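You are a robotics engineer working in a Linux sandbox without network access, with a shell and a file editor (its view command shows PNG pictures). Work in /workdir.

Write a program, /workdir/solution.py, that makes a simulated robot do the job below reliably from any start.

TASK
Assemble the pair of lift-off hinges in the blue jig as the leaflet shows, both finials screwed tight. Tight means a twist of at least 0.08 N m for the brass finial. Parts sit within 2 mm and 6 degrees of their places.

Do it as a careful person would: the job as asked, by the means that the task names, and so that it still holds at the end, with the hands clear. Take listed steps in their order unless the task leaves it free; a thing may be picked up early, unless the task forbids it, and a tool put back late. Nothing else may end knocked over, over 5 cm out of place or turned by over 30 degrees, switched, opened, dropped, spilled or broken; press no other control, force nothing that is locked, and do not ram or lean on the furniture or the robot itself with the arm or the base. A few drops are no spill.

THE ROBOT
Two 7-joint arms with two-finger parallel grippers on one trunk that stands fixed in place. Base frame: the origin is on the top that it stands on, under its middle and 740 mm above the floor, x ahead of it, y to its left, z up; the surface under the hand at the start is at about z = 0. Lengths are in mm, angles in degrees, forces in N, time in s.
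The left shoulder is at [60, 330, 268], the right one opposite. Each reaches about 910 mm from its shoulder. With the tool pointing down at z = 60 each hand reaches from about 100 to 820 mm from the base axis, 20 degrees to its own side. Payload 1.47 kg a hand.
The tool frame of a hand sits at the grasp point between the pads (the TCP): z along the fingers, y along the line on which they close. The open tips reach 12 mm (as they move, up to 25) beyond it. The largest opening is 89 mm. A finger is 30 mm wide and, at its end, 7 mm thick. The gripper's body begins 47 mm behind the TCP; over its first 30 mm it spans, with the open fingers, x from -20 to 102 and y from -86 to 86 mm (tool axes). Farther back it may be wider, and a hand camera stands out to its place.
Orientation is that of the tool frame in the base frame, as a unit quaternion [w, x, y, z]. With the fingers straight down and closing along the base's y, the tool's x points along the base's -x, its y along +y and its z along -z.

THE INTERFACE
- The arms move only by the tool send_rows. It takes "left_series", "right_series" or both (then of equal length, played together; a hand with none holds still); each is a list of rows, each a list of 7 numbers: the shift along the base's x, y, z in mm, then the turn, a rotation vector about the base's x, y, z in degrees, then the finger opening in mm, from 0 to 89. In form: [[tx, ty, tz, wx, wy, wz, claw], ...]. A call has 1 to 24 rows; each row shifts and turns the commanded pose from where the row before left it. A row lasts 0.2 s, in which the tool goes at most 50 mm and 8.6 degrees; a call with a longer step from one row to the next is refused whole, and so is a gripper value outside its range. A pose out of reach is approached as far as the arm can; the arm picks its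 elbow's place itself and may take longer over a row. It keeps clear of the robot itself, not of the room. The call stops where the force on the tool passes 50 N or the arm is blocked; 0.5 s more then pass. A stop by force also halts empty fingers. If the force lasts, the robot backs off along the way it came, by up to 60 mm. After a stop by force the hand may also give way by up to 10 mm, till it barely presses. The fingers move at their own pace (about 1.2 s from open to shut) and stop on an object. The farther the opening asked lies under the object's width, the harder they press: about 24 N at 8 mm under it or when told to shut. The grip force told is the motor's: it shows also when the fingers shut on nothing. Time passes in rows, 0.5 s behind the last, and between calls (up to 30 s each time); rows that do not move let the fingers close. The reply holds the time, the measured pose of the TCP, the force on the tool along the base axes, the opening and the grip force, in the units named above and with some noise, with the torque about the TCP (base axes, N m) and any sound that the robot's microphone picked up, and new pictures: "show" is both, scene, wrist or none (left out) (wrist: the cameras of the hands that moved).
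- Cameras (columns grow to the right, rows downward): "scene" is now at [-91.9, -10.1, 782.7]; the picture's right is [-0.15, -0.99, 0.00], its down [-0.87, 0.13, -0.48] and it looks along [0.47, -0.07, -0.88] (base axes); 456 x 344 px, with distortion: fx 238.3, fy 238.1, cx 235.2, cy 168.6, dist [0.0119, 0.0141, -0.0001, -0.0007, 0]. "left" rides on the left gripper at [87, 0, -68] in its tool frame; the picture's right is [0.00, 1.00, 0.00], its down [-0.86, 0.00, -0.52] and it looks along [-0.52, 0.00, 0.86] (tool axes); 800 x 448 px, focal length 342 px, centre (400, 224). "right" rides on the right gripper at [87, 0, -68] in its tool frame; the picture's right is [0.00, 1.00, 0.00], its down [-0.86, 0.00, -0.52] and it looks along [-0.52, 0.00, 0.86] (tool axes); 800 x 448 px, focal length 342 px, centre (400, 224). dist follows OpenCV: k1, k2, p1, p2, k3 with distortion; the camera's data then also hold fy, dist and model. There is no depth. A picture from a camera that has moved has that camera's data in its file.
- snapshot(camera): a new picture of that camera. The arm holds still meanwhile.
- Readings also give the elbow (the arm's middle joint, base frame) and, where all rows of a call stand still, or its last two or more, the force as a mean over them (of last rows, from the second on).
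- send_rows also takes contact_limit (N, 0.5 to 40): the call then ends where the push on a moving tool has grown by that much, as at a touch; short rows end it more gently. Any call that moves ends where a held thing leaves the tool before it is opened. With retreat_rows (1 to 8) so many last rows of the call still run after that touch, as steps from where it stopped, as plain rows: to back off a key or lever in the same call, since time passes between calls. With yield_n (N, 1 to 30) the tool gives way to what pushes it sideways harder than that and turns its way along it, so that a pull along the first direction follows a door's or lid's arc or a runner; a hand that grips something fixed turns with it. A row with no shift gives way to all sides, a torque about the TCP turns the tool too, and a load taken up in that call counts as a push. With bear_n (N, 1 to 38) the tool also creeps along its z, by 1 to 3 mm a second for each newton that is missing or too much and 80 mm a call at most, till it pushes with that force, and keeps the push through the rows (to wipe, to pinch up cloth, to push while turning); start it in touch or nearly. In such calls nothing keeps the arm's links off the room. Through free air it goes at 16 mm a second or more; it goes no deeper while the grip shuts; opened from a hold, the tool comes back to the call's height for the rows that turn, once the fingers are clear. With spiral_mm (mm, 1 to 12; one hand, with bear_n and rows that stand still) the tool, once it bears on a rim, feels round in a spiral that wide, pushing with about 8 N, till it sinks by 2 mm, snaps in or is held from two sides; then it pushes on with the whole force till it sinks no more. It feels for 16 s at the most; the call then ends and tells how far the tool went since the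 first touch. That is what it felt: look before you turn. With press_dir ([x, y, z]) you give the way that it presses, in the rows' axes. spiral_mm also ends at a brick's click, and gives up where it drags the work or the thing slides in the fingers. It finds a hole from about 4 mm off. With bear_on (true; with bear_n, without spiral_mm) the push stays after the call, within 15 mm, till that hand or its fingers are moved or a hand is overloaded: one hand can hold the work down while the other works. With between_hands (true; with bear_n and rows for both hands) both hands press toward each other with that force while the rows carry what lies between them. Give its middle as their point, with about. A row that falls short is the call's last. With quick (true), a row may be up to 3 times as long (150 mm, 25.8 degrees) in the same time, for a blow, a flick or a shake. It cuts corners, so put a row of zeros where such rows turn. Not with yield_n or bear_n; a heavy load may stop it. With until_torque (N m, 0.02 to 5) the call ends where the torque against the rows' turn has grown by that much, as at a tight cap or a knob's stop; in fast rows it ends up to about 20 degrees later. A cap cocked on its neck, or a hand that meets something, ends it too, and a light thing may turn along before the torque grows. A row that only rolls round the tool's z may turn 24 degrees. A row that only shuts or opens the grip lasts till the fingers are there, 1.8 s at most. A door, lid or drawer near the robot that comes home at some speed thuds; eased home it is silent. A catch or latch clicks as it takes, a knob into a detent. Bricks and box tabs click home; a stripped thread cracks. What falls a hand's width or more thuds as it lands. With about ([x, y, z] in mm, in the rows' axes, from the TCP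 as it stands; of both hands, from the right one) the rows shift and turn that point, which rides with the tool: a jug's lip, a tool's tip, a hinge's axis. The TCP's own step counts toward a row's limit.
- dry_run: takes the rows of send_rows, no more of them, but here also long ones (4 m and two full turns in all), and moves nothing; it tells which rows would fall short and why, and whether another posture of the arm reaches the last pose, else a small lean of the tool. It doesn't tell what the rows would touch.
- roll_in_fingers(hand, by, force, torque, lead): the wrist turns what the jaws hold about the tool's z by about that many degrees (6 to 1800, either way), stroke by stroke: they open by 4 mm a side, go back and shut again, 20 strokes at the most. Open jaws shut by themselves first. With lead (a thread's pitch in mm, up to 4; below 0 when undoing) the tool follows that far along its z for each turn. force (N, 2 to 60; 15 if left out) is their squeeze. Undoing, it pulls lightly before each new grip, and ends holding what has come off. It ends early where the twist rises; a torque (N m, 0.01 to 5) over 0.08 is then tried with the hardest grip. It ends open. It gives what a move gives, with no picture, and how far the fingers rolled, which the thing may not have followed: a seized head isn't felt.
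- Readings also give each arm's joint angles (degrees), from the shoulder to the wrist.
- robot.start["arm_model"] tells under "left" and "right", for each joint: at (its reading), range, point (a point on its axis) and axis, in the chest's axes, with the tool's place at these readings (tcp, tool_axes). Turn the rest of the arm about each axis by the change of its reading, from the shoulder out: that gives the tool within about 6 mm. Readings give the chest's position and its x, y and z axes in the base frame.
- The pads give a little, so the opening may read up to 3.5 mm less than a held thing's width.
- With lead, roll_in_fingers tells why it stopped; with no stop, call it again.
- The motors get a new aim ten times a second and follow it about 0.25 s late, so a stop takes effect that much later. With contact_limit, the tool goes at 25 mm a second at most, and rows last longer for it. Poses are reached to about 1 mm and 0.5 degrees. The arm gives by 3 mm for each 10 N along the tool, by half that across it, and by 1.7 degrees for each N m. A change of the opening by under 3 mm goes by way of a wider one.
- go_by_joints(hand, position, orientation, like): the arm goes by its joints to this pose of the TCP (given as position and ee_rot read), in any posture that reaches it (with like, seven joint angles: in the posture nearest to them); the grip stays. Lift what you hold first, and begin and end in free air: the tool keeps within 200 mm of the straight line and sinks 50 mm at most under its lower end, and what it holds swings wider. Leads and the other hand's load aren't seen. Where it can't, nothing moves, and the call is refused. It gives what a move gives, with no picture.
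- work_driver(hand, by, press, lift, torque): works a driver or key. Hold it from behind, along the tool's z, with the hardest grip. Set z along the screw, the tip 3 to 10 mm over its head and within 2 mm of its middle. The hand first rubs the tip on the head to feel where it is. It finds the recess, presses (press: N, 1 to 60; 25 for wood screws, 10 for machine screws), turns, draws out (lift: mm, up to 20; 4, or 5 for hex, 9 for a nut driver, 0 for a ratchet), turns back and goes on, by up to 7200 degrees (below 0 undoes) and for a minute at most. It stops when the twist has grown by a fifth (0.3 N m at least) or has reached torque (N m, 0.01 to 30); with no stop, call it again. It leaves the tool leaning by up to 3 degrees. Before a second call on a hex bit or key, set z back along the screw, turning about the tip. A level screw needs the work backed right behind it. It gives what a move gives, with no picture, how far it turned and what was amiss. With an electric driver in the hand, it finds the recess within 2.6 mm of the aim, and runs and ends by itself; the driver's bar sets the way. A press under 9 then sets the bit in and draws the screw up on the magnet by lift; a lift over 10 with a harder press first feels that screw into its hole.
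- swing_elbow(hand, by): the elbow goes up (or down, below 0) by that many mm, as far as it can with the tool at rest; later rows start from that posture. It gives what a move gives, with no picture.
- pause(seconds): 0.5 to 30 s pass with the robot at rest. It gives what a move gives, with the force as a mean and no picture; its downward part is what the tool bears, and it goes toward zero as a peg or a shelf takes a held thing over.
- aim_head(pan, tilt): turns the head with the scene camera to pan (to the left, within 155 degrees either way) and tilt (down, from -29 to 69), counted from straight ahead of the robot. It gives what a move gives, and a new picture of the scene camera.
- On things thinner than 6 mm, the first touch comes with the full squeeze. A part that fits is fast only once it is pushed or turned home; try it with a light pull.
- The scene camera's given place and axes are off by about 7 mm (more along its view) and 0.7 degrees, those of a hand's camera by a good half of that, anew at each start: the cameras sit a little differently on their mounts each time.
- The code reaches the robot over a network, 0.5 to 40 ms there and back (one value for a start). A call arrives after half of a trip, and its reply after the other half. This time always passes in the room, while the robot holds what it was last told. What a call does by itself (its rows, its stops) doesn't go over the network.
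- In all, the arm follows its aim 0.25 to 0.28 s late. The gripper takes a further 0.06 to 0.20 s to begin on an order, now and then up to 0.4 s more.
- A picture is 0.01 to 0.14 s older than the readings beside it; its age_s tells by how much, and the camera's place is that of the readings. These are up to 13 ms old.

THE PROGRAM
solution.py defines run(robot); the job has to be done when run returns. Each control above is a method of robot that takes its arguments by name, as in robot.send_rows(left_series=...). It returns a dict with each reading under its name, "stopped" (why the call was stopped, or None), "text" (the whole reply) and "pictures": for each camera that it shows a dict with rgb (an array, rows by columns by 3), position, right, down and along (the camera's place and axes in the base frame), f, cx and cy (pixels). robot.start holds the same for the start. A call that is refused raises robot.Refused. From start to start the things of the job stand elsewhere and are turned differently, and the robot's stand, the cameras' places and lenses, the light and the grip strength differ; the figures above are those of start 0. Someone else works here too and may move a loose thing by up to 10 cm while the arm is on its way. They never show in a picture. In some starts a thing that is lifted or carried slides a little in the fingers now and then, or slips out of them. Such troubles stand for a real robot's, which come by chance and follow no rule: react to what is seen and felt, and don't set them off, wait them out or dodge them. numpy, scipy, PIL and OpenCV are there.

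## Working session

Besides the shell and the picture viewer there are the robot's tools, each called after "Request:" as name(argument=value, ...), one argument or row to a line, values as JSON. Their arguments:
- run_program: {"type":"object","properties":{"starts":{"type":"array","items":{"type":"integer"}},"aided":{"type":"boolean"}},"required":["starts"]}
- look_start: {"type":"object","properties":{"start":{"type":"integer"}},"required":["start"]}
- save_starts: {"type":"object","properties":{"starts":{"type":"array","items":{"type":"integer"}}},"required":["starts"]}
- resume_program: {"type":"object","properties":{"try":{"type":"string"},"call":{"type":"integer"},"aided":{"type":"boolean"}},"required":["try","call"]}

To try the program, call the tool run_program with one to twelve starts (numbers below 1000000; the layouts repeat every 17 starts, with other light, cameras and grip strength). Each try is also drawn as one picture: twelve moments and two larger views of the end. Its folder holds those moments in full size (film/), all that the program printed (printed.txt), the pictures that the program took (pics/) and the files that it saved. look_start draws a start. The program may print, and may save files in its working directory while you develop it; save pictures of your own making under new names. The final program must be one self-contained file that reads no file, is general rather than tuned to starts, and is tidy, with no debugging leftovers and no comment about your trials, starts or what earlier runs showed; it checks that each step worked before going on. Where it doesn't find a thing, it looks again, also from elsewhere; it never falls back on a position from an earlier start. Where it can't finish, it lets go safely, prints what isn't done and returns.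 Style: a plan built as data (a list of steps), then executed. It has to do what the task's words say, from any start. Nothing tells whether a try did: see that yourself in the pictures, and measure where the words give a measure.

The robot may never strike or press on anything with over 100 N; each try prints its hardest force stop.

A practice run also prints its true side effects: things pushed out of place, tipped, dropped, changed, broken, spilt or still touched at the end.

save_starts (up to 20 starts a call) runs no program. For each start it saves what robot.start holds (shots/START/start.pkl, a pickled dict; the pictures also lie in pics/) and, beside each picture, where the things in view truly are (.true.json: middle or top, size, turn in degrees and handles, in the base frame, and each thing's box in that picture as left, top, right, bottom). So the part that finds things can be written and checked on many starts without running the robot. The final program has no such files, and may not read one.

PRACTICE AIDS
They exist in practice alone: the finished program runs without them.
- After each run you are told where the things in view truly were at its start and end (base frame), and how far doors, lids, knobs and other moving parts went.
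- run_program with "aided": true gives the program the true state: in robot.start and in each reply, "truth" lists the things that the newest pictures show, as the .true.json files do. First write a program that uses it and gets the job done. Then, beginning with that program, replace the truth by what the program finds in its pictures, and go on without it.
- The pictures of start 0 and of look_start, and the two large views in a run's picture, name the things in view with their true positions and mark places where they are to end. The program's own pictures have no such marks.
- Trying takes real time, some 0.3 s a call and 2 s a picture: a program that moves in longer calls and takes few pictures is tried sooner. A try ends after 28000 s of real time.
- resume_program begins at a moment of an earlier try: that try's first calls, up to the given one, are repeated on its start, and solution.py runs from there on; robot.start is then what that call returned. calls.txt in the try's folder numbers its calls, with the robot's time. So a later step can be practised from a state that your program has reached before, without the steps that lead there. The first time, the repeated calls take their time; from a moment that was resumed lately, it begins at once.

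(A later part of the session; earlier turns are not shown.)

```bash
cd /workdir && cat src/50_arm.py src/55_grasps.py
```

```text
# ---------------------------------------------------------------- one arm

DOWN = np.diag([-1.0, 1, -1])
SHOULDER = vec(60, 330, 268)
EASY_JOINTS = [0, -35, 0, 130, 0, 85, -90]


class Trouble(Exception):
    """Something did not go as planned."""


class Stuck(Trouble):
    """An arm does not get to where it should."""


def attitude(yaw, lean=0.0):
    """Tool axes with the fingers down, turned by yaw, and leaning so that they point to the camera's side."""
    return turn(Z, yaw) @ turn(Y, lean) @ DOWN


def swing_and_twist(R):
    """Tool axes as a rotation vector that tips the fingers from the vertical, and a yaw."""
    swing = to_rotvec(rotation_between(-Z, R[:, 2]))
    level = from_rotvec(-swing) @ R @ DOWN
    return swing, math.degrees(math.atan2(level[1, 0], level[0, 0]))


class Arm:
    def __init__(self, robot, name):
        self.robot, self.name, self.side = robot, name, 1 if name == "left" else -1
        self.calibration, self.camera_gaps = Calibration(), []
        self.load, self.hold, self.use = None, None, None    # what it holds, how it lies in the tool's axes, and what for
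        self.hold_view = None                                # its own picture of the load, from when the hold was known
        self.read(robot.start)
        self.aim, self.claw = self.pose, min(self.opening, 89.0)

    def read(self, reply):
        w, x, y, z = reply[self.name + "_ee_rot"]
        self.pose = Pose(Rotation.from_quat([x, y, z, w]).as_matrix(), reply[self.name + "_position"])
        self.opening, self.joints = reply[self.name + "_width"], reply[self.name + "_joint angles"]
        self.stopped = reply["stopped"]
        if self.load:
            self.load.pose = self.pose @ self.hold

    def wrist(self, pose):
        """Where the wrist stands from the shoulder: ahead, to the outer side, and above."""
        return pose.at((0, 0, -247)) * (1, self.side, 1) - SHOULDER

    def bearing(self, pose):
        ahead, outward, _ = self.wrist(pose)
        return math.degrees(math.atan2(-outward, ahead))

    def strain(self, pose):
        """A guess at how awkward a pose is for the arm; above 1 it may be out of reach."""
        (swing, yaw), wrist = swing_and_twist(pose.R), self.wrist(pose)
        roll = (yaw * self.side + 0.6 * self.bearing(pose) + 10) % 360 - 180
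        span = norm(wrist - 76 * unit(wrist * (1, 1, 0)))
        strain = ((roll / 160) ** 4 + (norm(swing) / 90) ** 2 + max(210 - norm(wrist[:2]), 0) / 45
                  + max(150 - span, 0) / 40 + max(span - 500, 0) / 70)
        return strain + 3 * max(strain - 1.5, 0)

    def bodies(self, pose):
        """The hand and its load with the TCP at this pose."""
        hand = Body("hand", hand_shape(round(self.opening if self.load else self.claw)), pose)
        return [hand, self.load.moved(pose @ self.hold)] if self.load else [hand]

    def sweep(self, path, step=40.0, spin=8.0, other_way=False):
        """The poses, one for each row, along a path. Wide turns go the way that the last joint has room for."""
        poses, roll = [self.aim], self.joints[6]
        for goal in path:
            start = poses[-1]
            (swing, yaw), (end_swing, end_yaw) = swing_and_twist(start.R), swing_and_twist(goal.R)
            roll += 0.6 * (self.bearing(goal) - self.bearing(start))
            twist = (end_yaw - yaw + 180) % 360 - 180
            if abs(twist) > 25:
                ways = sorted((twist, twist - math.copysign(360, twist)), key=lambda way: abs(roll + self.side * way))
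                twist = ways[other_way]
            roll += self.side * twist
            count = max(1, math.ceil(norm(goal.p - start.p) / step), math.ceil(math.hypot(norm(end_swing - swing), twist) / spin))
            for share in np.arange(1, count + 1) / count:
                R = from_rotvec(swing + (end_swing - swing) * share) @ attitude(yaw + twist * share)
                poses.append(Pose(R, start.p + (goal.p - start.p) * share))
        return poses[1:]

    def rows(self, poses):
        return [[*map(float, b.p - a.p), *map(float, to_rotvec(b.R @ a.R.T)), float(self.claw)]
                for a, b in zip([self.aim, *poses], poses)]

    def can_follow(self, poses):
        corners = poses[::-math.ceil(len(poses) / 24)][::-1]
        try:
            return "every row is in reach" in self.robot.dry_run(**{self.name + "_series": self.rows(corners)})["text"]
        except self.robot.Refused:
            return False

    def follow(self, poses, **options):
        """Sends the rows. Tells whether all of them ran."""
        for first in range(0, len(poses), 24):
            start, batch = self.pose, poses[first:first + 24]
            self.read(self.robot.send_rows(**{self.name + "_series": self.rows(batch)}, **options))
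            miss = self.pose.step_to(batch[-1])
            if not self.stopped and (norm(miss[:3]) > 10 or norm(miss[3:]) > 5):
                self.stopped = f"the {self.name} arm fell short of its aim"
            self.aim = self.pose if self.stopped else batch[-1]
            if self.load and (self.opening < 1.2 or "left the tool" in (self.stopped or "")):
                lost, self.load = self.load, None
                behind = unit(start.p - self.pose.p) * min(60, norm(start.p - self.pose.p))
                lost.pose = lost.pose.shifted(vec(*behind[:2], 10 - lost.middle[2]))
                self.grip(30)
                raise Trouble(f"the {lost.name} has slipped out of the {self.name} hand")
            if self.stopped:
                return False
        return True

    def go(self, poses):
        if not self.follow(poses):
            raise Stuck(self.stopped)

    def move(self, goal, step=40.0):
        self.go(self.sweep([goal], step))

    def feel(self, goal, force, step=3.0):
        """Goes slowly toward goal. Tells whether a touch ended the way."""
        return not self.follow(self.sweep([goal], step, 2.0), contact_limit=force)

    def creep(self, goal, trust=0.0):
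        """A slow move through free air, after which the aim is corrected by this share of the arm's error."""
        if self.feel(goal, 7, 5):
            raise Trouble(f"the {self.name} hand met something on its way")
        self.aim = self.aim.toward(self.pose, trust)

    def unwind(self, goal):
        """Goes to a pose in free air by the joints, into the posture that leaves them most room."""
        x, y, z, w = map(float, Rotation.from_matrix(goal.R).as_quat())
        self.read(self.robot.go_by_joints(hand=self.name, position=goal.p.tolist(), orientation=[w, x, y, z], like=EASY_JOINTS))
        self.aim = self.pose

    def grip(self, opening):
        self.claw = opening
        self.follow([self.aim])

    def look(self):
        view = View(self.robot.snapshot(camera=self.name)["pictures"][self.name], self.calibration, self.opening)
        self.camera_gaps.append(self.pose.p - (view.given @ MOUNT.inv()).p)
        self.calibration.shift = np.mean(self.camera_gaps, axis=0)
        return view


# ---------------------------------------------------------------- ways to take hold of a part

# What a grasp is good for: assembly, a change of hands, standing a part up, moving it, or only pushing it along.
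FIT, PASS, STAND, SHIFT, PUSH = range(5)
HOVER = 45.0

# From its upper end: where the fingers are on a part's x axis, how far down its z axis the tips come, the width there,
# and how much of that depth may be given up to a lean of the hand.
FROM_ABOVE = {"frame leaf": (29, 72, 3, 0), "door leaf": (26, 72, 3, 0), "pin": (0, 55, 7.8, 4),
              "ring": (0, 1.1, 15.8, 1.8), "finial": (0, 9, 16.6, 3)}
# From its side: places along its z axis with the x of both sides there, and how far past them the tips may come.
ACROSS = {"door leaf": ([(25, 8.2, 40), (33, 8.2, 40), (17, 8.2, 40)], (5, 3, 1.4)),
          "frame leaf": ([(25, -8, 50), (35, -8, 50)], (5, 3, 1.4)),
          "pin": ([(18, -3.9, 3.9), (8, -3.9, 3.9)], (3.4,)),
          "ring": ([(3, -7.9, 7.9), (8, -7.9, 7.9)], (7, 4)),
          "finial": ([(z, -8.3, 8.3) for z in (12, 9, 15, 18, 20, 22)], (7.3, 5, 3))}
# Anyhow: two corners between which the middle of a pinch may lie, the axis along which the fingers shut, and the width.
PINCHES = {"door leaf": [((24, 0, 10), (24, 0, 36), X, 31.8), ((16, 0, 60), (16, 0, 90), X, 48),
                         ((24, 0, 10), (36, 0, 90), Y, 3), ((0, -6, 76.5), (0, 6, 76.5), Z, KNUCKLE)],
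           "frame leaf": [((29, 0, 64), (29, 0, 90), X, 41.8), ((21, 0, 10), (21, 0, 40), X, 58),
                          ((24, 0, 10), (46, 0, 90), Y, 3), ((0, -6, 23.5), (0, 6, 23.5), Z, KNUCKLE)],
           "pin": [((0, 0, 4), (0, 0, 72), X, 7.8), ((0, 0, 38), (0, 0, 38), Z, PIN_LENGTH)],
           "ring": [((0, 0, 2), (0, 0, 4), X, 15.8), ((0, 0, 3), (6, 0, 3), Z, RING_HEIGHT)],
           "finial": [((0, 0, 8), (0, 0, 19), X, 16.6)]}
FINGERS = solid([((-15, -7, -15), (15, 7, tip_reach(0)))])       # the shut fingers' ends


class Grasp:
    """The tool's pose at a part, for fingers that shut to width there; or for shut ones that go on by stroke."""

    def __init__(self, use, tool, part_pose, width, cost, play=None, stroke=None):
        self.use, self.tool, self.part_pose, self.width, self.cost, self.stroke = use, tool, part_pose, width, cost, stroke
        self.hold = tool.inv() @ part_pose
        self.opening = min(width + (play if play is not None else 12 if width > 25 else 17 if width > 5 else 21), 89)
        self.up = Z if use == PUSH else steepest(tool.R[:, 1])

    def above(self, height):
        return self.tool.shifted(height * self.up)

    def room(self, part, others):
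        """How far the hand stays from other things on its way; 0 if there is no way."""
        down = [Body("hand", hand_shape(round(self.opening)), self.above(height)) for height in (1.8, 8, 18, 30, HOVER)]
        along = [down[0].moved(self.above(1).shifted(share * self.stroke)) for share in np.linspace(0, 1, 7) if self.use == PUSH]
        room = 8.0
        for hand in down + along:
            room = hand.room(others, room)
            if room < 1.5 or hand.heights.min() < 0.3 or hand in down and hand.room([part], 2) < 2:
                return 0
        return room * (Body("hand", hand_shape(round(self.width)), self.above(3.5)).room(others, 1) > -0.5)


def steepest(normal):
    """The way up within the plane that has this normal."""
    return unit(Z - normal * normal[2] + 1e-6 * X)


def levelled(direction):
    """A direction, tipped toward the level by as much as the fingers put up with."""
    level = unit(direction * (1, 1, 0) + 1e-6 * X)
    return unit(direction + (level - direction) * min(1, 12 / max(angle_between(level, direction), 1)))


def flipped(part_pose, kind):
    middle = SHAPES[kind].middle
    return part_pose @ Pose(turn(X, 180), middle - turn(X, 180) @ middle)


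def tool_from_above(kind, spin=0, lean=0):
    """The tool's pose in the axes of a part that it holds for assembly; with spin 0 the camera is on a leaf's knuckle side."""
    x, tips, width, spare = FROM_ABOVE[kind]
    R = attitude(spin, lean)
    rising = R[:, 0] * np.sign(lean)
    corner = vec(x, 0, tips) - rising * (1, 1, 0) * min(15, spare / max(rising[2], 1e-6))
    return Pose(R, corner + 15 * rising - tip_reach(width) * R[:, 2])


def grasps_from_above(kind, pose):
    width = FROM_ABOVE[kind][2]
    if pose.R[2, 2] < 0.5:
        return
    if "leaf" in kind:
        yield from (Grasp(FIT, pose @ tool_from_above(kind, spin), pose, width, spin / 180) for spin in (0, 180))
        return
    for spin, lean in itertools.product(range(0, 360, 15), (0, 12, -12, 22, -22)):
        spun = Pose(axes_from(pose.R[:, 2], X) @ turn(Z, spin), pose.p)
        use = STAND if kind == "finial" and lean else FIT
        yield Grasp(use, spun @ tool_from_above(kind, 0, lean), spun, width, abs(lean) / 40)


def grasps_across(kind, pose):
    """Grasps from the side after which a part can be stood up, or be taken by the other hand."""
    axis = pose.R[:, 2]
    if abs(axis[2]) > 0.93:
        return
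    if "leaf" not in kind:
        pose = Pose(axes_from(axis, np.cross(Z, axis)), pose.p)
    closing = levelled(pose.R[:, 0])
    down = unit(np.cross(closing, axis))
    down = down * -np.sign(down[2])
    places, depths = ACROSS[kind]
    leans = (30, 45, 60) if kind in ("finial", "ring") else (0, 15, -15)
    for (rank, (z, *sides)), depth, lean, sense in itertools.product(enumerate(places), depths, leans, (1, -1)):
        contacts, width = pose.at([(x, 0, z) for x in sides]), sides[1] - sides[0]
        sine, cosine = math.sin(math.radians(lean)), math.cos(math.radians(lean))
        forward = down * cosine - axis * sine
        corner = contacts.mean(axis=0) + down * (depth + abs(np.diff(contacts @ down)[0]) / 2)
        tips = corner - 15 * np.sign(lean) * (axis * cosine + down * sine)
        tool = Pose(axes_from(forward, sense * np.cross(closing, forward)), tips - forward * tip_reach(width))
        hand, cost = Body("hand", hand_shape(round(width)), tool), 0.05 * (depths[0] - depth)
        if forward[2] > -0.45:
            continue
        if kind in ("finial", "ring"):
            line = tool.local(pose.at(np.outer(np.linspace(*((6, 18.5) if kind == "finial" else (0, 6)), 26), Z)))
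            gripped = np.mean((np.abs(line[:, 0]) < 15) & (line[:, 2] < tip_reach(width)))
            if gripped >= 0.33 and (kind == "ring" or pose.local(tool.at(hand.shape.probes))[:, 2].min() > 0.5):
                yield Grasp(STAND, tool, pose, width, cost + 2 * (1 - gripped))
        elif hand.room([Body("hand", hand_shape(25), pose @ tool_from_above(kind, 90 * (kind == "pin")))]) >= 15:
            cost += 0.1 * rank + 0.3 * (tool.R[:, 0] @ axis > 0) + abs(lean) / 30 * (1 + abs(z - 55) / 20)
            yield Grasp(PASS, tool, pose, width, cost)


def useful_grasps(part):
    poses = [part.pose, flipped(part.pose, part.kind)] if part.kind in ("pin", "ring") else [part.pose]
    return [grasp for pose in poses for family in (grasps_from_above, grasps_across) for grasp in family(part.kind, pose)]


@functools.lru_cache(maxsize=None)
def hand_points(opening):
    """Points on the edges of the hand, closest together on the fingers."""
    fingers = Shape()
    for lo, hi in hand_shape(opening).boxes:
        if hi[2] > 0:
            fingers.box(lo, hi)
    return np.vstack([fingers.outline(X, 3)[0], hand_shape(opening).probes])


class TightSpot:
    """Finds pinches and pushes that get a part out from between other things, or from where the arms reach it badly."""

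    def __init__(self, part, others, arms):
        self.part, self.arms, self.points = part, arms, part.pose.at(np.vstack([part.shape.probes, part.shape.skin[0]]))
        self.slanted = [body for body in others if body.kind == "leaflet"]
        self.corner, heights = part.middle[:2] - 300, np.zeros((600, 600), np.float32)
        blocks = [body.pose.at(list(itertools.product(*zip(*span))))
                  for body in others if body not in self.slanted for span in body.shape.spans]
        for corners in sorted(blocks, key=lambda corners: corners[:, 2].max()):
            outline = cv2.convexHull(np.round(corners[:, :2] - self.corner).astype(np.int32))
            cv2.fillConvexPoly(heights, outline, round(corners[:, 2].max()))
        self.tops = np.unique(heights)
        self.beside = np.dstack([distance_transform_edt(heights < top) - distance_transform_edt(heights >= top)
                                 for top in self.tops]).astype(np.float32)
        plain = [grasp for grasp in useful_grasps(part) if grasp.room(part, [])]
        self.hands = [(grasp.tool, grasp.above(2).at(hand_points(round(grasp.opening)))) for grasp in plain[::len(plain) // 8 + 1]]
        self.slides = list(self.ways_out())

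    def room(self, points):
        """Roughly how far the points stay from the other things, all but the leaflet taken as upright prisms."""
        x, y = np.clip(points[:, :2] - self.corner + 0.5, 0, 599).astype(int).T
        gaps = np.maximum(self.beside[y, x], 3 * (points[:, 2:].astype(np.float32) - self.tops) + 3).min(axis=1)
        gaps = np.min([gaps, *(body.gap(points) for body in self.slanted)], axis=0)
        return gaps.min() - 0.02 * np.count_nonzero(gaps < 0)

    def strain(self, tool):
        return min(arm.strain(tool) for arm in self.arms)

    def awkwardness(self, move):
        """How hard the part would be to take after this move; 0 is easy."""
        plain = [np.clip(5 - self.room(move.at(points)), 0, 12) / 3 + min(self.strain(move @ tool), 4) for tool, points in self.hands]
        return min(plain, default=0) + max(20 - self.room(move.at(self.points) + 6 * Z), 0) / 6

    def ways_out(self):
        """The costs and shifts of pushes that leave the part easier to take. Things beside its way may turn it aside."""
        now, least = self.awkwardness(Pose()), min(self.room(self.points), 0) - 1.5
        dodges = sorted(itertools.product((0, 1.5, -1.5, 3, -3), (0, 2, -2, 4, -4)), key=norm)
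        for bearing in range(0, 360, 10):
            heading, dodged = turn(Z, bearing), np.zeros(2)
            for length in range(6, 100, 6):
                for dodge in dodged + dodges:
                    R = turn(Z, dodge[1])
                    move = Pose(R, self.part.middle - R @ self.part.middle + heading @ (length, dodge[0], 0))
                    if self.room(move.at(self.points)) > least:
                        break
                else:
                    break
                dodged, then = dodge, self.awkwardness(move)
                if now - then > 1.5 - 0.3 * self.part.failures:
                    yield length / 60 + norm(dodged) / 15 + then, heading @ X * length

    def pinch(self, which, spin, first, second, skew, lean, aside, depth, play, sense):
        """A grasp made of these numbers, with its least margin."""
        part = self.part
        lo, hi, axis, width = PINCHES[part.kind][int(which)]
        pose = part.pose if "leaf" in part.kind else part.pose @ Pose(turn(Z, spin))
        across, contact = pose.R @ axis, pose.at(lo + np.subtract(hi, lo) * (first, first, second))
        closing = turn(Z, skew * (width < 20)) @ levelled(across)
        forward = turn(closing, lean) @ -steepest(closing)
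        R = axes_from(forward, math.copysign(1, sense) * np.cross(closing, forward))
        tool = Pose(R, contact + R @ (aside, 0, depth + abs(across @ forward) * width / 2 - tip_reach(width)))
        cost = 4 / depth + 4 / (15 - abs(aside)) + 6 / play + norm(contact - part.middle) / 40 + abs(skew) / 30
        grasp = Grasp(SHIFT, tool, pose, width, cost + 3 * abs(closing[2]) * (width > 7), play)
        hand = tool.at(hand_points(round(grasp.opening)))
        return grasp, min(self.room(hand), 2 * part.gap(hand).min() - 2.5, 50 * (-0.45 - forward[2]))

    def push(self, which, target, bearing, behind, lower, yaw, lean, roll):
        """A stroke of the shut fingers made of these numbers, with its least margin."""
        (cost, shift), point = self.slides[int(which)], self.points[int(target)]
        way, R = unit(shift), attitude(yaw, lean) @ turn(X, roll)
        tool = Pose(R, point - behind * turn(Z, bearing) @ way)
        tool.p[2] = point[2] - lower - (FINGERS.probes @ R[2]).min()
        before, after = (FINGERS.distance(tool.local(self.points - ahead * way)) for ahead in (0, 8))
        lever = np.cross(way, self.points[after < after.min() + 1].mean(axis=0) - self.part.middle)[2]
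        hand = tool.at(hand_points(0)) - Z
        rooms = [self.room(hand + share * shift) for share in (0, 0.25, 0.5, 0.75, 1.1)]
        cost += abs(lever) / 10 + 5 / max(-after.min(), 1)
        return Grasp(PUSH, tool, self.part.pose, 0, cost, 0, shift + 4 * way), min(*rooms, 3 * before.min() - 6, -1 - 2 * after.min())

    def breed(self, make, lows, highs):
        """Grasps made of random numbers between lows and highs; the best are varied further, each by itself."""
        def rank(values):
            grasp, margin = make(*values)
            tightness = 6 / min(margin, 6) if margin > 2 else 11 - 4 * margin
            return grasp.cost + tightness + self.strain(grasp.tool)

        spread, highs = np.subtract(highs, lows), np.subtract(highs, 1e-6)
        draws = sorted(RANDOM.uniform(lows, highs, (4000, len(lows))), key=rank)[:20]
        for scale in np.geomspace(0.2, 0.02, 20):
            steps = RANDOM.normal(0, scale, (len(draws), 15, len(lows))) * spread
            steps *= RANDOM.random(steps.shape) < 0.4
            draws = [min([draw, *np.clip(draw + tries, lows, highs)], key=rank) for draw, tries in zip(draws, steps)]
        return [grasp for grasp, margin in itertools.starmap(make, draws) if margin > 1]

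    def grasps(self):
        found = self.breed(self.pinch, (0, 0, 0, 0, -12, -60, -12.5, 1.4, 5.5, -1),
                           (len(PINCHES[self.part.kind]), 360, 1, 1, 12, 60, 12.5, 15, 17, 1))
        if self.slides:
            found += self.breed(self.push, (0, 0, -90, 8, 0, -180, -55, -35),
                                (len(self.slides), len(self.points), 90, 25, 8, 180, 55, 35))
        return found
```

```bash
cd /workdir && cat src/30_vision.py; cat dev/trace.py; cat dev/mk.sh dev/tr.sh dev/tc.sh; cat dev/off.py
```

```text
# ---------------------------------------------------------------- pictures, and fitting shapes to them

MOUNT = Pose(turn(Z, 90) @ turn(X, -31.14), (86.69, 0, -67.91))   # a hand camera's design place on the tool


class Calibration:
    """What a camera's given pose is off by: on its mount, and as a shift against the arm's own readings."""

    def __init__(self):
        self.mount = np.zeros(6)
        self.shift = np.zeros(3)


class View:
    """One picture with its camera."""

    def __init__(self, picture, calibration, opening=None):
        self.rgb = np.asarray(picture["rgb"])
        axes = np.column_stack([picture["right"], picture["down"], picture["along"]])
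        self.given = Pose(Rotation.from_matrix(axes).as_matrix(), picture["position"])
        self.focal = vec(picture["f"], picture.get("fy", picture["f"]))
        self.centre = vec(picture["cx"], picture["cy"]) - 0.5
        self.size = vec(*self.rgb.shape[1::-1])
        self.calibration = calibration
        self.opening = opening

    @property
    def camera(self):
        return self.given.nudged(self.calibration.mount).shifted(self.calibration.shift)

    @property
    def tool(self):
        """Where the hand that bears the camera stood."""
        return (self.given @ MOUNT.inv()).shifted(self.calibration.shift)

    def features(self):
        """Brightness and two colour differences, in which edges are sought."""
        tone = (self.rgb.astype(np.float32) / 255 + 0.01) ** 0.6
        red, green, blue = tone[..., 0], tone[..., 1], tone[..., 2]
        return np.dstack([cv2.GaussianBlur(tone.mean(axis=2), (0, 0), 0.6),
                          cv2.GaussianBlur(red - blue, (0, 0), 1.0) * 0.6,
                          cv2.GaussianBlur(green - (red + blue) / 2, (0, 0), 1.0) * 0.6])

    def patches(self, level):
        """For each patch of 4 x 4 pixels, the point behind it at this height."""
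        return self.on_level(np.stack(np.meshgrid(*(np.arange(1.5, size, 4) for size in self.size)), -1), level)

    def uncovered(self, bodies, level=0.0):
        points = self.patches(level)
        return self.sees(points.reshape(-1, 3), bodies, 0).reshape(points.shape[:2])

    def colours(self):
        """For each colour, how well each pixel fits it, from -1 to 1. The table top serves as white balance."""
        red, green, blue = np.moveaxis(np.log(cv2.GaussianBlur(self.rgb.astype(np.float32), (0, 0), 0.8) + 4), -1, 0)
        tones, floor = np.dstack([blue - red, green - (red + blue) / 2, green]), self.patches(0)
        table = (np.abs(floor[..., 0] - 275) < 145) & (np.abs(floor[..., 1]) < 600) & self.uncovered([])
        cool, yellow, light = np.moveaxis(tones - np.median(tones[2::4, 2::4][table | ~table.any()], axis=0), -1, 0)
        grey = np.minimum((cool - 0.18) / 0.07, (0.7 - cool) / 0.1)
        warm_or_glaring = np.maximum((-cool - 0.15) / 0.15, (light - 0.7) / 0.2)
        fits = {"steel": np.minimum(grey, (light + 0.5) / 0.2), "paper": np.minimum(grey + 0.5, (light - 0.3) / 0.1),
                "brass": np.minimum((yellow - 0.16) / 0.06, warm_or_glaring), "blue": (cool - 0.8) / 0.15}
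        return {name: np.clip(values, -1, 1).astype(np.float16) for name, values in fits.items()}

    def evidence(self, colour, free):
        """The fit to a colour on the free patches, and 0 elsewhere."""
        free = cv2.erode(free.astype(np.uint8), np.ones((3, 3), np.uint8), borderValue=0)
        return self.colours[colour] * cv2.resize(free, self.rgb.shape[1::-1], interpolation=cv2.INTER_NEAREST)

    def pick(self, image, points):
        column, row = np.moveaxis(np.clip(self.project(points) + 0.5, 0, self.size - 1).astype(int), -1, 0)
        return image[row, column].astype(np.float32)

    def project(self, points):
        q = self.camera.local(points)
        return q[..., :2] / np.maximum(q[..., 2:], 1.0) * self.focal + self.centre

    def rays(self, pixels):
        flat = (np.asarray(pixels, float) - self.centre) / self.focal
        return unit(np.concatenate([flat, np.ones(flat.shape[:-1] + (1,))], -1) @ self.camera.R.T)

    def on_level(self, pixels, z):
        """Where the rays through these pixels meet the height z."""
        rays, eye = self.rays(pixels), self.camera.p
        return eye + rays * ((z - eye[2]) / np.minimum(rays[..., 2:], -0.05))

    def sees(self, points, others=(), margin=6):
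        """Which points are in the picture, and hidden neither by the fingers nor by the other bodies."""
        camera, pixels = self.camera, self.project(points)
        seen = (camera.local(points)[:, 2] > 25) & np.all((pixels > margin) & (pixels < self.size - margin), axis=1)
        screens = [(body.shape, body.pose, -0.2) for body in others]
        if self.opening is not None:
            screens.append((hand_shape(round(self.opening), False), self.tool, -0.3))
        for shape, pose, swell in screens:
            if seen.any():
                seen[seen] = ~shape.hides(pose.local(points[seen]), pose.local(camera.p), swell)
        return seen

    def find_edges(self, pixels, normals, reach):
        """For each pixel, the offset along its normal to the likeliest edge, and that edge's contrast."""
        steps = np.arange(-reach - 1, reach + 1.01, 0.5)
        profile = 0
        for aside in (-1.5, 0, 1.5):
            start = pixels + aside * normals[:, ::-1] * (-1, 1)
            at = (start[:, None] + steps[None, :, None] * normals[:, None]).astype(np.float32)
            profile = profile + cv2.remap(self.features, at[..., 0], at[..., 1], cv2.INTER_CUBIC,
                                          borderMode=cv2.BORDER_REPLICATE) / 3
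        slope, steps = np.linalg.norm(profile[:, 2:] - profile[:, :-2], axis=2), steps[1:-1]
        inner = slope[:, 1:-1]
        peaks = (inner > slope[:, :-2]) & (inner >= slope[:, 2:])
        merit = peaks * np.sqrt(inner) * np.exp(-0.5 * (steps[1:-1] / (0.6 * reach)) ** 2)
        best, row = merit.argmax(axis=1) + 1, np.arange(len(pixels))
        before, peak, after = slope[row, best - 1], slope[row, best], slope[row, best + 1]
        found = merit.max(axis=1) > 0
        offset = steps[best] + 0.25 * (before - after) / np.minimum(before - 2 * peak + after, -1e-9)
        return offset * found, peak * found


FREE = (20, 20, 20, 20, 20, 20)
FLAT = (10, 10, 0.01, 0.01, 0.01, 10)
RESTING = (10, 10, 0.05, 0.01, 0.01, 10)


class Body:
    """A shape at a place. A fit may move it by slack: three lengths and three angles in the axes of a pivot."""

    def __init__(self, kind, shape, pose, slack=FREE, pivot=None):
        self.kind, self.shape, self.pose, self.slack = kind, shape, pose, vec(*slack)
        self.pivot = pose.inv() @ (pivot or pose)
        self.support = 0.0       # the share of its visible outline that the last fit found edges for
        self.cover = 0.0         # how much of its colour the pictures show inside its silhouette
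        self.merit = 0.0         # how well edges and colour together bear out its pose

    @property
    def middle(self):
        return self.pose.at(self.shape.middle)

    @property
    def heights(self):
        return self.pose.at(self.shape.probes)[:, 2]

    def gap(self, points):
        return self.shape.distance(self.pose.local(points))

    def moved(self, pose, slack=FREE, pivot=None):
        return Body(self.kind, self.shape, pose, slack, pivot)

    def room(self, others, enough=15.0):
        """How far it stays from the nearest of the other bodies, up to enough."""
        least = enough
        for other in others:
            if other.gap(self.middle) - norm(np.ptp(self.shape.bounds, axis=0)) / 2 < least:
                for a, b in ((self, other), (other, self)):
                    points, (lo, hi) = (b.pose.inv() @ a.pose).at(a.shape.probes), b.shape.bounds
                    points = points[np.all((points > lo - enough) & (points < hi + enough), axis=1)]
                    least = min(least, b.shape.distance(points).min(initial=least))
        return least


def visible_outline(body, view, others, spacing):
    """The points of a body's outline that show in a view, their pixels, and the outline's normals there."""
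    camera = view.camera
    points, tangents = body.shape.outline(body.pose.local(camera.p), spacing)
    points, tangents = body.pose.at(points), tangents @ body.pose.R.T
    pixels = view.project(points)
    along = view.project(points + 0.1 * tangents) - pixels
    across_view = np.linalg.norm(along, axis=1) * camera.local(points)[:, 2] > 0.02 * view.focal[0]
    seen = across_view & view.sees(points, [body, *others])
    return points[seen], pixels[seen], unit(along[seen])[:, ::-1] * (1, -1)


def drift(body, view, earlier):
    """How far, in pixels, the edges of a body have gone up or down between two pictures from the same place."""
    _, pixels, normals = visible_outline(body, view, [], 0.7)
    level = np.abs(normals[:, 1]) > 0.6
    if level.sum() < 4:
        return math.inf
    offsets, contrasts = zip(*(picture.find_edges(pixels[level], normals[level], 5) for picture in (view, earlier)))
    contrast = np.min(contrasts, axis=0) + 1e-4
    return np.quantile(np.abs(np.subtract(*offsets)), 0.5, weights=(contrast / (contrast + 0.024)) ** 2, method="inverted_cdf")


def fit(bodies, views, reaches=(6, 4, 2, 2), others=(), calibrations=(), spacing=2.0, depth_slack=0.001):
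    """Moves the bodies, and corrects the given calibrations, till outlines lie on the pictures' edges.

    With depth_slack, a body may look as large in each view as if it were that much nearer or farther.
    """
    slack = np.concatenate([body.slack for body in bodies] + [(3, 3, 6, 0.5, 0.5, 0.5)] * len(calibrations)
                           + [[depth_slack] * len(views)])
    size, stiffness, degree = len(slack), 1 / slack ** 2, math.pi / 180
    starts = [body.pose @ body.pivot for body in bodies]
    for reach in reaches:
        pivots = [body.pose @ body.pivot for body in bodies]
        rows, facts = [np.zeros((0, size))], [np.zeros((0, 4))]
        for (k, view), (i, body) in itertools.product(enumerate(views), enumerate(bodies)):
            points, pixels, normals = visible_outline(body, view, [b for b in (*bodies, *others) if b is not body], spacing)
            if len(points) < 4:
                continue
            offset, contrast = view.find_edges(pixels, normals, reach)
            camera, q = view.camera, view.camera.local(points)
            gain = (np.c_[normals, -(normals * q[:, :2]).sum(axis=1) / q[:, 2]] * view.focal[0] / q[:, 2:]) @ camera.R.T
            row = np.zeros((len(points), size))
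            row[:, 6 * i:6 * i + 6] = np.c_[gain @ pivots[i].R, np.cross(points - pivots[i].p, gain) @ pivots[i].R * degree]
            row[:, -1 - k] = gain @ unit(points.mean(axis=0) - camera.p)
            if view.calibration in calibrations:
                at = 6 * (len(bodies) + calibrations.index(view.calibration))
                row[:, at:at + 6] = -np.c_[gain @ camera.R, np.cross(points - camera.p, gain) @ camera.R * degree]
            rows.append(row)
            facts.append(np.c_[offset, contrast, np.linalg.norm(gain, axis=1), np.full(len(row), i)])
        rows, (offset, contrast, scale, owner) = np.vstack(rows), np.vstack(facts).T
        moved = np.concatenate([start.step_to(pivot) for start, pivot in zip(starts, pivots)]
                               + [calibration.mount for calibration in calibrations] + [np.zeros(len(views))])
        trust, step = (contrast / (contrast + 0.024)) ** 2 * (contrast > 0.006), np.zeros(size)
        for softness in np.geomspace(0.6 * reach, 0.2 * reach, 8):
            weight = trust / (1 + ((offset - rows @ step) / softness) ** 2)
            normal = rows.T @ (rows * weight[:, None]) + np.diag(stiffness)
            step = np.linalg.solve(normal, rows.T @ (weight * offset) - stiffness * moved)
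        for i, body in enumerate(bodies):
            body.pose = pivots[i].nudged(step[6 * i:6 * i + 6]) @ body.pivot.inv()
        for i, calibration in enumerate(calibrations, len(bodies)):
            calibration.mount = calibration.mount + step[6 * i:6 * i + 6]
    hit = np.clip(contrast / 0.02 - 0.25, 0, 1) * np.exp(-0.5 * (offset - rows @ step) ** 2 / (0.5 + (0.22 * scale) ** 2))
    for i, body in enumerate(bodies):
        body.support = hit[owner == i].sum() / max((owner == i).sum(), 12)


# ---- development tracing (not part of the final program)
import pickle, time, builtins, traceback
np.set_printoptions(suppress=True, precision=2, linewidth=200)
LOG=[]; EVENTS=[]; _T=open('trace.txt','w'); _t0=time.time(); STATE=dict(calls=0,truth=[],job=None)
def say(*a):
    builtins.print(*a,file=_T,flush=True)
def print(*a):
    say('!!',*a); builtins.print(f"[c{STATE['calls']}]",*a)
def P(p): return f"{np.round(p.p,1)} r{np.round(to_rotvec(p.R),1)}"
class Spy:
    def __init__(s,robot): s._r=robot
    def __getattr__(s,n):
        v=getattr(s._r,n)
        if n in('start','Refused'): return v
        def call(**k):
            STATE['calls']+=1
            r=v(**k)
            if n=='dry_run' and 'every row is in reach' not in r['text']: say('      dry:',r['text'].replace(' hand would fall short','').replace(' (1 is at the shoulder)','').split('(',1)[-1][:110].replace('\n',' '))
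            if n=='roll_in_fingers': say('   roll',STATE['calls'],{a:b for a,b in r.items() if not a.startswith(('left_','right_','chest','head','text','pictures','truth'))},r[k['hand']+'_position'])
            if r.get('truth'): STATE['truth']=r['truth']
            return r
        return call
_follow=Arm.follow
def follow(s,poses,**k):
    try: return _follow(s,poses,**k)
    finally:
        r=s.last; e=s.pose.p-poses[-1].p; sw,tw=swing_and_twist(s.pose.R)
        say(f"   c{STATE['calls']} {s.name[0]} t{r['time']} n{len(poses)} p{np.round(s.pose.p,1)} y{tw*s.side%360:.0f} l{norm(sw):.0f} e{np.round(e,1)} F{r[s.name+'_wrist_force']} w{s.opening} j{[round(j) for j in s.joints]}",*k.values(),'TOUCH' if 'changed by as much' in (s.stopped or '') else (s.stopped or '')[:190],{a:b for a,b in r.items() if not a.startswith(('left','right','chest','head','time','text','pictures','truth','stop'))} or '')
Arm.follow=follow
_read=Arm.read
def read(s,r): s.last=r; _read(s,r)
Arm.read=read
_View=View.__init__
def vinit(s,picture,calibration,opening=None):
    _View(s,picture,calibration,opening); s.index=len(LOG); job=STATE['job']
    LOG.append(dict(pic={k:v for k,v in picture.items() if k!='rgb'},png=cv2.imencode('.png',np.asarray(picture['rgb']))[1],cal=calibration,opening=opening,call=STATE['calls'],truth=STATE['truth'],
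        parts={k:(p.pose.R,p.pose.p,p.done) for k,p in job.bench.parts.items()},
        arms=[(a.pose.R,a.pose.p,a.opening,a.load and (a.load.kind,a.load.side,a.hold.R,a.hold.p,a.use)) for a in job.crew.arms]))
    say(f'   c{STATE["calls"]} view {s.index}')
View.__init__=vinit
def true_of(b):
    T=[t for t in STATE['truth'] if b.kind in t['name']]
    if not T: return ''
    t=min(T,key=lambda t:norm(b.middle-t['centre'])); return f"| true {t['centre']} yaw {t['yaw']} tilt {t['tilt']}"
def B(b): return f"{b.kind} mid {b.middle.round(1)} tilt {angle_between(b.pose.R[:,2],Z):.1f} az {math.degrees(math.atan2(b.pose.R[1,2],b.pose.R[0,2])):.0f} sup {b.support:.2f} merit {b.merit:.2f}"
def wrap(cls,name,before=None,after=None):
    f=getattr(cls,name)
    def g(s,*a,**k):
        t=time.process_time()
        if before: say(before(s,*a))
        r=f(s,*a,**k)
        if after: say(after(s,r,*a),f'({time.process_time()-t:.1f}s)')
        return r
    setattr(cls,name,g)
_depth=[0]
_judge,_part_at=Search.judge,Search.part_at
def judge(s,pose,*a,**k):
    b=_judge(s,pose,*a,**k)
    if not _depth[0] and s.views: say('      judge',[v.index for v in s.views],B(b),'moved',(b.middle-pose.at(b.shape.middle)).round(1))
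    return b
def part_at(s,spot):
    _depth[0]+=1
    try: b=_part_at(s,spot)
    finally: _depth[0]-=1
    say('      spot',spot.round(0),[v.index for v in s.views],B(b)); return b
Search.judge,Search.part_at=judge,part_at
wrap(Job,'attempt',lambda s,step,*p:f"=== {step} {[x.name for x in p]} c{STATE['calls']} real {time.time()-_t0:.0f}")
wrap(Bench,'recognise',None,lambda s,r,p,*a:f"  recognise {r} {B(p)[:-20]} {true_of(p)}")
wrap(Bench,'measure_fixtures',None,lambda s,r,v:f"  jig {P(s.jig)} {[round(float(b.support),2) for b in s.fixtures]} {v[0].calibration.mount} {v[-1].calibration.mount}")
wrap(Bench,'measure_leaflet',None,lambda s,r,*a:f"  leaflet {P(s.leaflet[0].pose)}")
def hold_text(s,r,arm,V):
    return f"  hold after  {P(arm.hold)} {[v.index for v in V]} sup {r.support:.2f} mid {arm.load.middle.round(1)} tilt {angle_between(arm.load.pose.R[:,2],Z):.1f} {true_of(arm.load)}"
_drift=drift
def drift(b,v,e):
    d=_drift(b,v,e); say(f'  drift {b.kind} {v.index} {e.index} {d:.2f}'); return d
wrap(Arm,'unwind',lambda s,g:f'  unwind {s.name} from {s.pose.p.round()} {s.joints}',lambda s,r,g:f'  unwound c{STATE["calls"]} t{s.last["time"]} {s.joints} {s.stopped}')
wrap(Job,'check_hold',lambda s,arm,*a:f"  hold before {P(arm.hold)}",hold_text)
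wrap(Crew,'side_view',lambda s,a:'- side view',lambda s,r,a:f'  side view {r.index} from {(r.camera.p-a.load.middle).round()}')
wrap(Job,'clasp',lambda s,arm,p,g:f"  clasp {arm.name} use {g.use} cost {g.cost:.2f} hold {P(g.hold)}")
wrap(Job,'approach',None,lambda s,r,p,w:f"  approach {r[0].name} use {r[1].use} cost {r[1].cost:.1f} open {r[1].opening:.0f} stroke {r[1].stroke} room {r[1].room(p,s.bench.obstacles(p)):.1f}")
for n in('take','hand_over','set_down','carry_to_station'): wrap(Job,n,lambda s,*a,n=n:f"- {n}")
wrap(Bench,'measure_hinge',None,lambda s,r,*a:f'  hinge aside {r.round(1)}')
wrap(Crew,'find',lambda s,p:f"- find {p.name}")
wrap(Job,'lower',None,lambda s,r,arm,t,a:f"  short {r:.1f} off {(arm.pose.p-t.p).round(1)}")
wrap(Job,'nudge',lambda s,f:'- nudge')
wrap(Job,'inspect',None,lambda s,r,side:'\n'.join(f"  final {p.name} off {np.round(p.off_goal(),1)} d{(p.middle-p.goal.at(p.shape.middle)).round(1)} sup {p.support:.2f} {true_of(p)}" for p in s.bench.parts.values() if p.side==side and p.kind!='pin'))
_init=Job.__init__
def jinit(s,robot): _init(s,robot); STATE['job']=s
Job.__init__=jinit
def savelog():
    b=STATE['job'].bench
    for e in LOG: c=e.pop('cal'); e.update(mount=c.mount,shift=c.shift,cam=id(c))
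    pickle.dump(dict(views=LOG,fixtures=[(f.pose.R,f.pose.p) for f in b.fixtures],leaflet=[(f.pose.R,f.pose.p) for f in b.leaflet]),open('log.pkl','wb'))
_run=run
def run(robot):
    try: _run(Spy(robot))
    except Exception: say(traceback.format_exc()); raise
    finally:
        builtins.print('calls',STATE['calls'],'pictures',len(LOG),'real',round(time.time()-_t0),'cpu',round(time.process_time())); savelog()
cd /workdir; cat src/[1-9]*.py dev/trace.py ${1:+dev/$1.py} > solution.py; python3 -m py_compile solution.py && rm -rf __pycache__
# tr.sh run [from-pattern] [to-pattern]: the trace without the plain moves
sed -n "/${2:-===}/,/${3:-NEVERMATCH}/p" /workdir/runs/$1/trace.txt | grep -v "view [0-9]*$" | grep -v "^   c[0-9]* [lr] t.* j\[[^]]*\] \(7\|20\|4\|3\|10\)\? *$" | grep -v "hold before\|dry:" | sed 's/ F\[[^]]*\]//; s/ j\[[^]]*\]//; s/([0-9.]*s)//; s/\.0\([],]\)/\1/g; s/  */ /g' | uniq | cut -c1-${W:-160}
# tc.sh run from to: all the trace between two calls
awk -v a=$2 -v b=$3 '{ if (match($0,/^   c[0-9]+ /)) c=substr($0,5,RLENGTH-5)+0; if (c>=a && c<=b) print }' /workdir/runs/$1/trace.txt | grep -v "hold before" | sed "${F:-s/ F\[[^]]*\]//}; ${J:-s/ j\[[^]]*\]//}; s/([0-9.]*s)//; s/\.0\([],]\)/\1/g; s/  */ /g; s/ t[0-9.]* n/ n/" | uniq -c | sed 's/^ *1 //; s/^ *//' | cut -c1-${W:-170}
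import os,sys,pickle,time,glob
os.system(f'cd /workdir; cat src/[1-9]*.py > /tmp/lib{os.getpid()}.tmp; mv /tmp/lib{os.getpid()}.tmp /tmp/lib0.py'); sys.path.insert(0,'/tmp'); sys.dont_write_bytecode=True
from lib0 import *
np.set_printoptions(suppress=True, precision=2, linewidth=200)
class Log:
    def __init__(s,run):
        s.d=pickle.load(open(f'/workdir/runs/{run}/log.pkl','rb')); s.cals={}; s.cache={}; s.e=s.d['views']
    def view(s,i):
        if i not in s.cache:
            e=s.e[i]; c=s.cals.setdefault(e['cam'],Calibration()); c.shift=e['shift']; c.mount=e['mount']
            s.cache[i]=View(dict(e['pic'],rgb=cv2.imdecode(e['png'],1)),c,e['opening']); s.cache[i].index=i
        return s.cache[i]
    def views(s,*I): return [s.view(i) for i in I]
    def bench(s,i):
        b=Bench(); F=[Pose(*p) for p in s.d['fixtures']]; b.jig=F[0]
        shapes=[('jig',SHAPES['jig'])]+[(k,sh(side)) for k,sh,_ in HOLDERS for side in(1,-1)]
        b.fixtures=[Body(k,sh,p) for (k,sh),p in zip(shapes,F)]; b.set_leaflet(Pose(*s.d['leaflet'][0]))
        for k,(R,p,done) in s.e[i]['parts'].items():
            q=b.parts[k]=Part(*k,b.jig); q.pose=Pose(R,p); q.done=done
        return b
    def arms(s,i):
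        return [(Pose(R,p),w,l and (l[0],l[1],Pose(l[2],l[3]),l[4])) for R,p,w,l in s.e[i]['arms']]
def B(b): return f"{b.kind} mid {b.middle.round(1)} tilt {angle_between(b.pose.R[:,2],Z):.1f} az {math.degrees(math.atan2(b.pose.R[1,2],b.pose.R[0,2])):.0f} sup {b.support:.2f} merit {b.merit:.2f}"
def P(p): return f"{np.round(p.p,1)} r{np.round(to_rotvec(p.R),1)}"
def draw(v,bodies,scale=1,im=None,col=(0,255,0),others=()):
    if im is None: im=cv2.resize(np.ascontiguousarray((255*(v.rgb[...,::-1]/255.)**0.7).astype(np.uint8)),None,fx=scale,fy=scale,interpolation=cv2.INTER_CUBIC)
    for b in bodies:
        p,_=b.shape.outline(b.pose.local(v.camera.p),1.5); p=b.pose.at(p); p=p[v.sees(p,[*bodies,*others])]
        for q in (v.project(p)+.5)*scale: im[int(q[1]),int(q[0])]=col
    return im
def crop(v,bodies,size=160,scale=2,at=None,others=()):
    im=draw(v,bodies,scale,others=others); c=v.project(bodies[0].middle if at is None else at)*scale
    return cv2.getRectSubPix(im,(size*scale,size*scale),(float(int(c[0])),float(int(c[1]))))
def mosaic(ims,out='/tmp/m.png',cols=4):
    h=max(i.shape[0] for i in ims); w=max(i.shape[1] for i in ims); rows=-(-len(ims)//cols)
    o=np.zeros((rows*(h+2),cols*(w+2),3),np.uint8)
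    for k,i in enumerate(ims): o[k//cols*(h+2):k//cols*(h+2)+i.shape[0],k%cols*(w+2):k%cols*(w+2)+i.shape[1]]=i
    cv2.imwrite(out,o)
def plan_view(bodies,centre,half=110,scale=3,extra=()):
    im=np.full((2*half*scale,2*half*scale,3),255,np.uint8)
    def px(p): return ((np.c_[centre[1]-p[:,1],centre[0]-p[:,0]]+half)*scale).astype(int)
    for b,col in [(b,None) for b in bodies]+list(extra):
        sh=b.shape
        if col is None:
            for lo,hi in sh.boxes:
                c=b.pose.at([(x,y,z) for x in(lo[0],hi[0]) for y in(lo[1],hi[1]) for z in(lo[2],hi[2])]); g=int(max(230-c[:,2].max()*4,60))
                h=cv2.convexHull(px(c)); cv2.fillConvexPoly(im,h,(g,g,g)); cv2.polylines(im,[h],True,(0,0,0))
        if col is not None or sh.rods:
            p=b.pose.at(sh.probes); p=p[p[:,2]<(45 if b.kind=='hand' else 400)]
            for q in px(p): cv2.circle(im,tuple(map(int,q)),1,col or (0,0,0),-1)
    return im
```

```bash
cd /workdir && ls runs | tail -30; ls runs/028*35* runs/028*/ 2>/dev/null | head -40; cat shots/35/pics/*scene*.true.json | head -c 3000
```

```text
022_start4
022_start5
022_start6
022_start9
023_start0
023_start3
023_start5
023_start9
024_start0
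024_start10
024_start13
024_start2
025_start10
026_start0
027_start0
027_start10
027_start13
027_start2
028_start35
028_start37
028_start38
028_start39
028_start40
028_start41
028_start42
028_start43
028_start45
028_start46
028_start48
028_start50
runs/028_start35:
calls.txt
film
film.png
log.pkl
pics
printed.txt
solution.py
trace.txt

runs/028_start35/:
calls.txt
film
film.png
log.pkl
pics
printed.txt
solution.py
trace.txt

runs/028_start37/:
calls.txt
film
film.png
log.pkl
pics
printed.txt
solution.py
trace.txt

runs/028_start38/:
calls.txt
film
film.png
log.pkl
pics
printed.txt
solution.py
trace.txt

{"time_s": 0.0, "things": [{"name": "frame leaf", "centre": [300.0, 219.0, 58.0], "size": [58.0, 16.0, 100.0], "yaw": 90.0, "tilt": 0, "foot_top_z": [8.0, 108.0], "box": [150, 165, 173, 177]}, {"name": "steel pivot pin", "centre": [195.0, 175.0, 46.0], "size": [8.0, 8.0, 76.0], "yaw": -90.0, "tilt": 0, "foot_top_z": [8.0, 84.0], "box": [171, 195, 177, 203]}, {"name": "door leaf", "centre": [368.0, 160.0, 5.0], "size": [48.0, 16.0, 100.0], "yaw": 28.0, "tilt": 90, "foot_top_z": [-6.0, 17.0], "box": [168, 152, 196, 169]}, {"name": "frame leaf", "centre": [300.0, -259.0, 58.0], "size": [58.0, 16.0, 100.0], "yaw": -90.0, "tilt": 0, "foot_top_z": [8.0, 108.0], "box": [282, 156, 303, 169]}, {"name": "steel pivot pin", "centre": [195.0, -215.0, 46.0], "size": [8.0, 8.0, 76.0], "yaw": -90.0, "tilt": 0, "foot_top_z": [8.0, 84.0], "box": [282, 186, 288, 195]}, {"name": "door leaf", "centre": [364.0, -393.0, 8.0], "size": [48.0, 16.0, 100.0], "yaw": 58.0, "tilt": 93, "foot_top_z": [-6.0, 23.0], "box": [308, 143, 326, 160]}, {"name": "brass finial", "centre": [259.0, 332.0, 8.0], "size": [17.0, 17.0, 26.0], "yaw": -92.0, "tilt": 90, "foot_top_z": [-3.0, 20.0], "box": [132, 187, 137,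 194]}, {"name": "brass finial", "centre": [385.0, -366.0, 13.0], "size": [17.0, 17.0, 26.0], "yaw": -16.0, "tilt": 0, "foot_top_z": [0.0, 26.0], "box": [308, 146, 312, 152]}, {"name": "leaflet", "centre": [545.0, -12.0, 133.0], "size": [420.0, 193.0, 265.0], "yaw": -85.0, "tilt": 0, "foot_top_z": [0.0, 265.0], "box": [157, 58, 276, 149]}, {"name": "grooved roller", "centre": [260.0, 510.0, 9.0], "size": [36.0, 36.0, 18.0], "yaw": -90.0, "tilt": 0, "foot_top_z": [0.0, 18.0], "box": [78, 188, 91, 199]}, {"name": "black bridge plate", "centre": [350.0, 570.0, 21.0], "size": [228.0, 54.0, 6.0], "yaw": -90.0, "tilt": 0, "foot_top_z": [18.0, 24.0], "box": [36, 163, 105, 180]}]}
```

View /workdir/runs/028_start35/film.png

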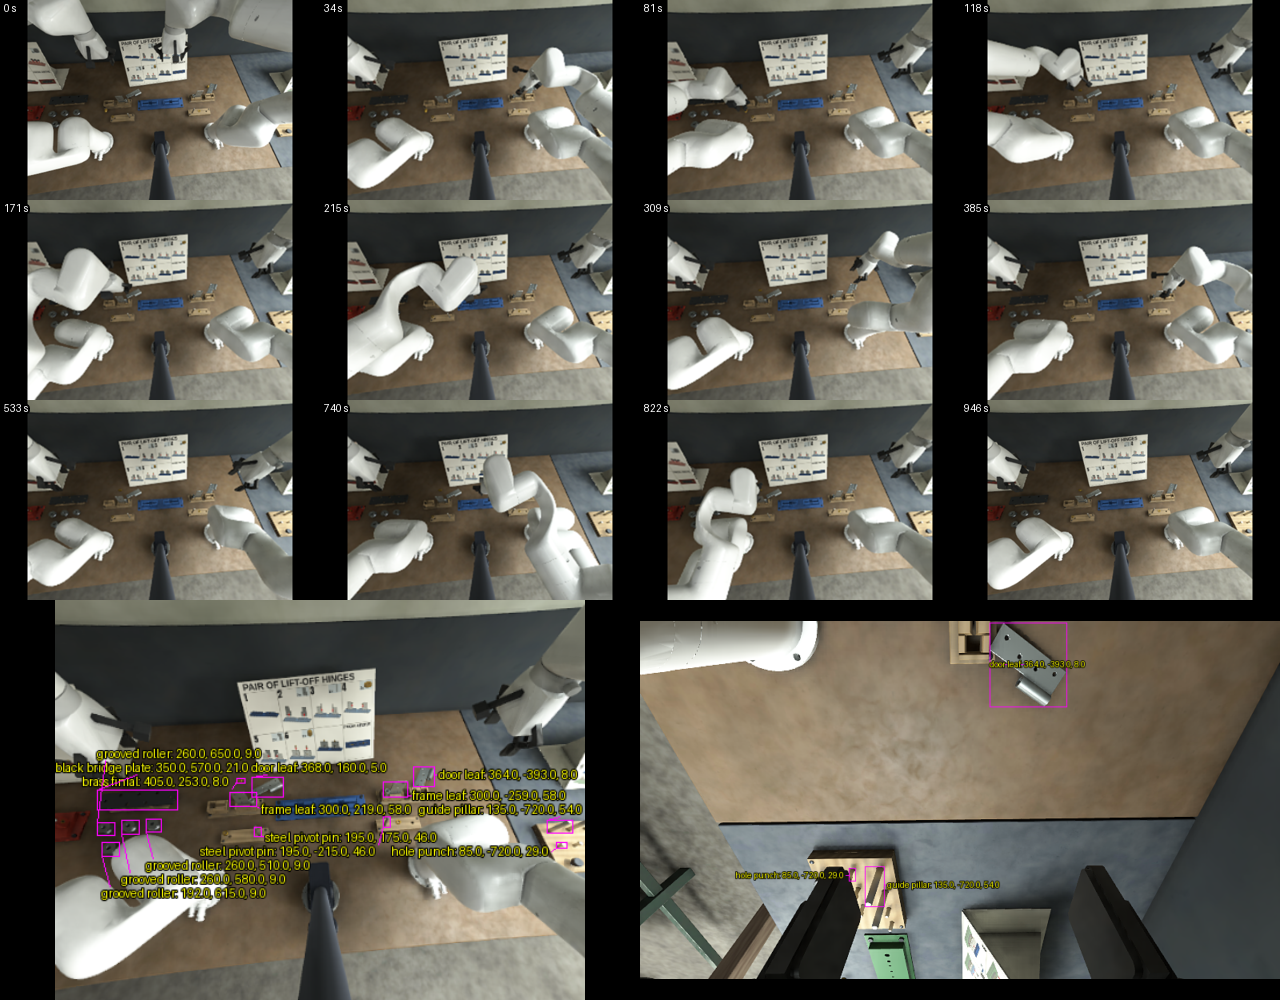

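```bash
cd /workdir && cat runs/028_start35/printed.txt; grep -n "slipped" -B14 runs/028_start35/trace.txt | cut -c1-230 | head -40
```

```text
[c87] make_room: the right finial has slipped out of the right hand
[c181] make_room: the right finial is nowhere to be seen
[c314] make_room: the right finial is nowhere to be seen
[c405] make_room: the right finial is nowhere to be seen
[c497] make_room: the right finial is nowhere to be seen
[c630] make_room: the right finial is nowhere to be seen
[c722] make_room: the right finial is nowhere to be seen
[c814] make_room: the right finial is nowhere to be seen
[c814] Not done: make_room right finial, make_room left door leaf, make_room right door leaf, seat left frame leaf, seat right frame leaf, seat left pin, seat right pin, seat left ring, seat right ring, seat left door leaf, seat right door leaf, screw left finial, screw right finial, check left finial, check right finial
calls 816 pictures 232 real 969 cpu 151
92-   c79 r t128.6 n11 p[ 385.2 -367.2   80.2] y150 l0 e[ 0.4 -0.7  1.2] F[-1.0, 1.6, 0.4] w33.1 j[9, -12, -16, 157, -6, 35, -32]  
93-  approach right use 0 cost 0.0 open 34 stroke None room 5.4 (0.6s)
94-   c80 view 17
95-      judge [17] finial mid [ 384.9 -366.4   13.3] tilt 0.0 az 113 sup 0.81 merit 0.41 moved [0.1 0.2 0. ]
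96-   c81 r t130.6 n6 p[ 384.1 -366.3   52.9] y150 l0 e[-0.8  0.1  0.9] F[-0.4, 0.7, 0.0] w33.1 j[9, -6, -16, 158, -4, 28, -34] 7  
97-   c82 r t131.8 n3 p[ 385.3 -365.6   39.5] y150 l0 e[ 0.4  0.8 -0.5] F[0.6, 0.3, -0.3] w33.1 j[10, -3, -16, 158, -2, 25, -35] 7  
98-   c83 r t133.1 n4 p[ 384.9 -365.5   35. ] y150 l0 e[-0.   0.9  1. ] F[-0.1, 0.0, 0.2] w33.1 j[10, -2, -16, 158, -2, 24, -35] 6  
99-  clasp right use 0 cost 0.00 hold [ 0.  0. 34.] r[  0. 180.   0.]
100-   c84 r t134.4 n1 p[ 385.2 -365.6   34.3] y150 l0 e[0.3 0.8 0.3] F[0.9, 0.1, -0.6] w17.0 j[10, -2, -16, 159, -2, 23, -35]  
101-   c85 view 18
102-  hold before [-0.8  0.  34.3] r[ -0.  179.7   0. ]
103-  hold after  [-0.8  0.  34.3] r[  0.  179.7  -0. ] [18] sup 0.80 mid [ 384.7 -366.    13.3] tilt 0.2 | true [385.0, -366.0, 13.0] yaw -16.0 tilt 0 (0.0s)
104-   c87 r t137.8 n1 p[ 385.2 -366.6   69.4] y150 l0 e[ 0.3 -0.2  0.4] F[-0.4, -0.6, 0.3] w29.9 j[9, -10, -16, 157, -5, 32, -33]  
105-   c87 r t137.8 n7 p[ 385.2 -366.6   69.4] y150 l0 e[ 0.3 -0.2  0.4] F[-0.4, -0.6, 0.3] w29.9 j[9, -10, -16, 157, -5, 32, -33] 20  
106:!! make_room: the right finial has slipped out of the right hand
```

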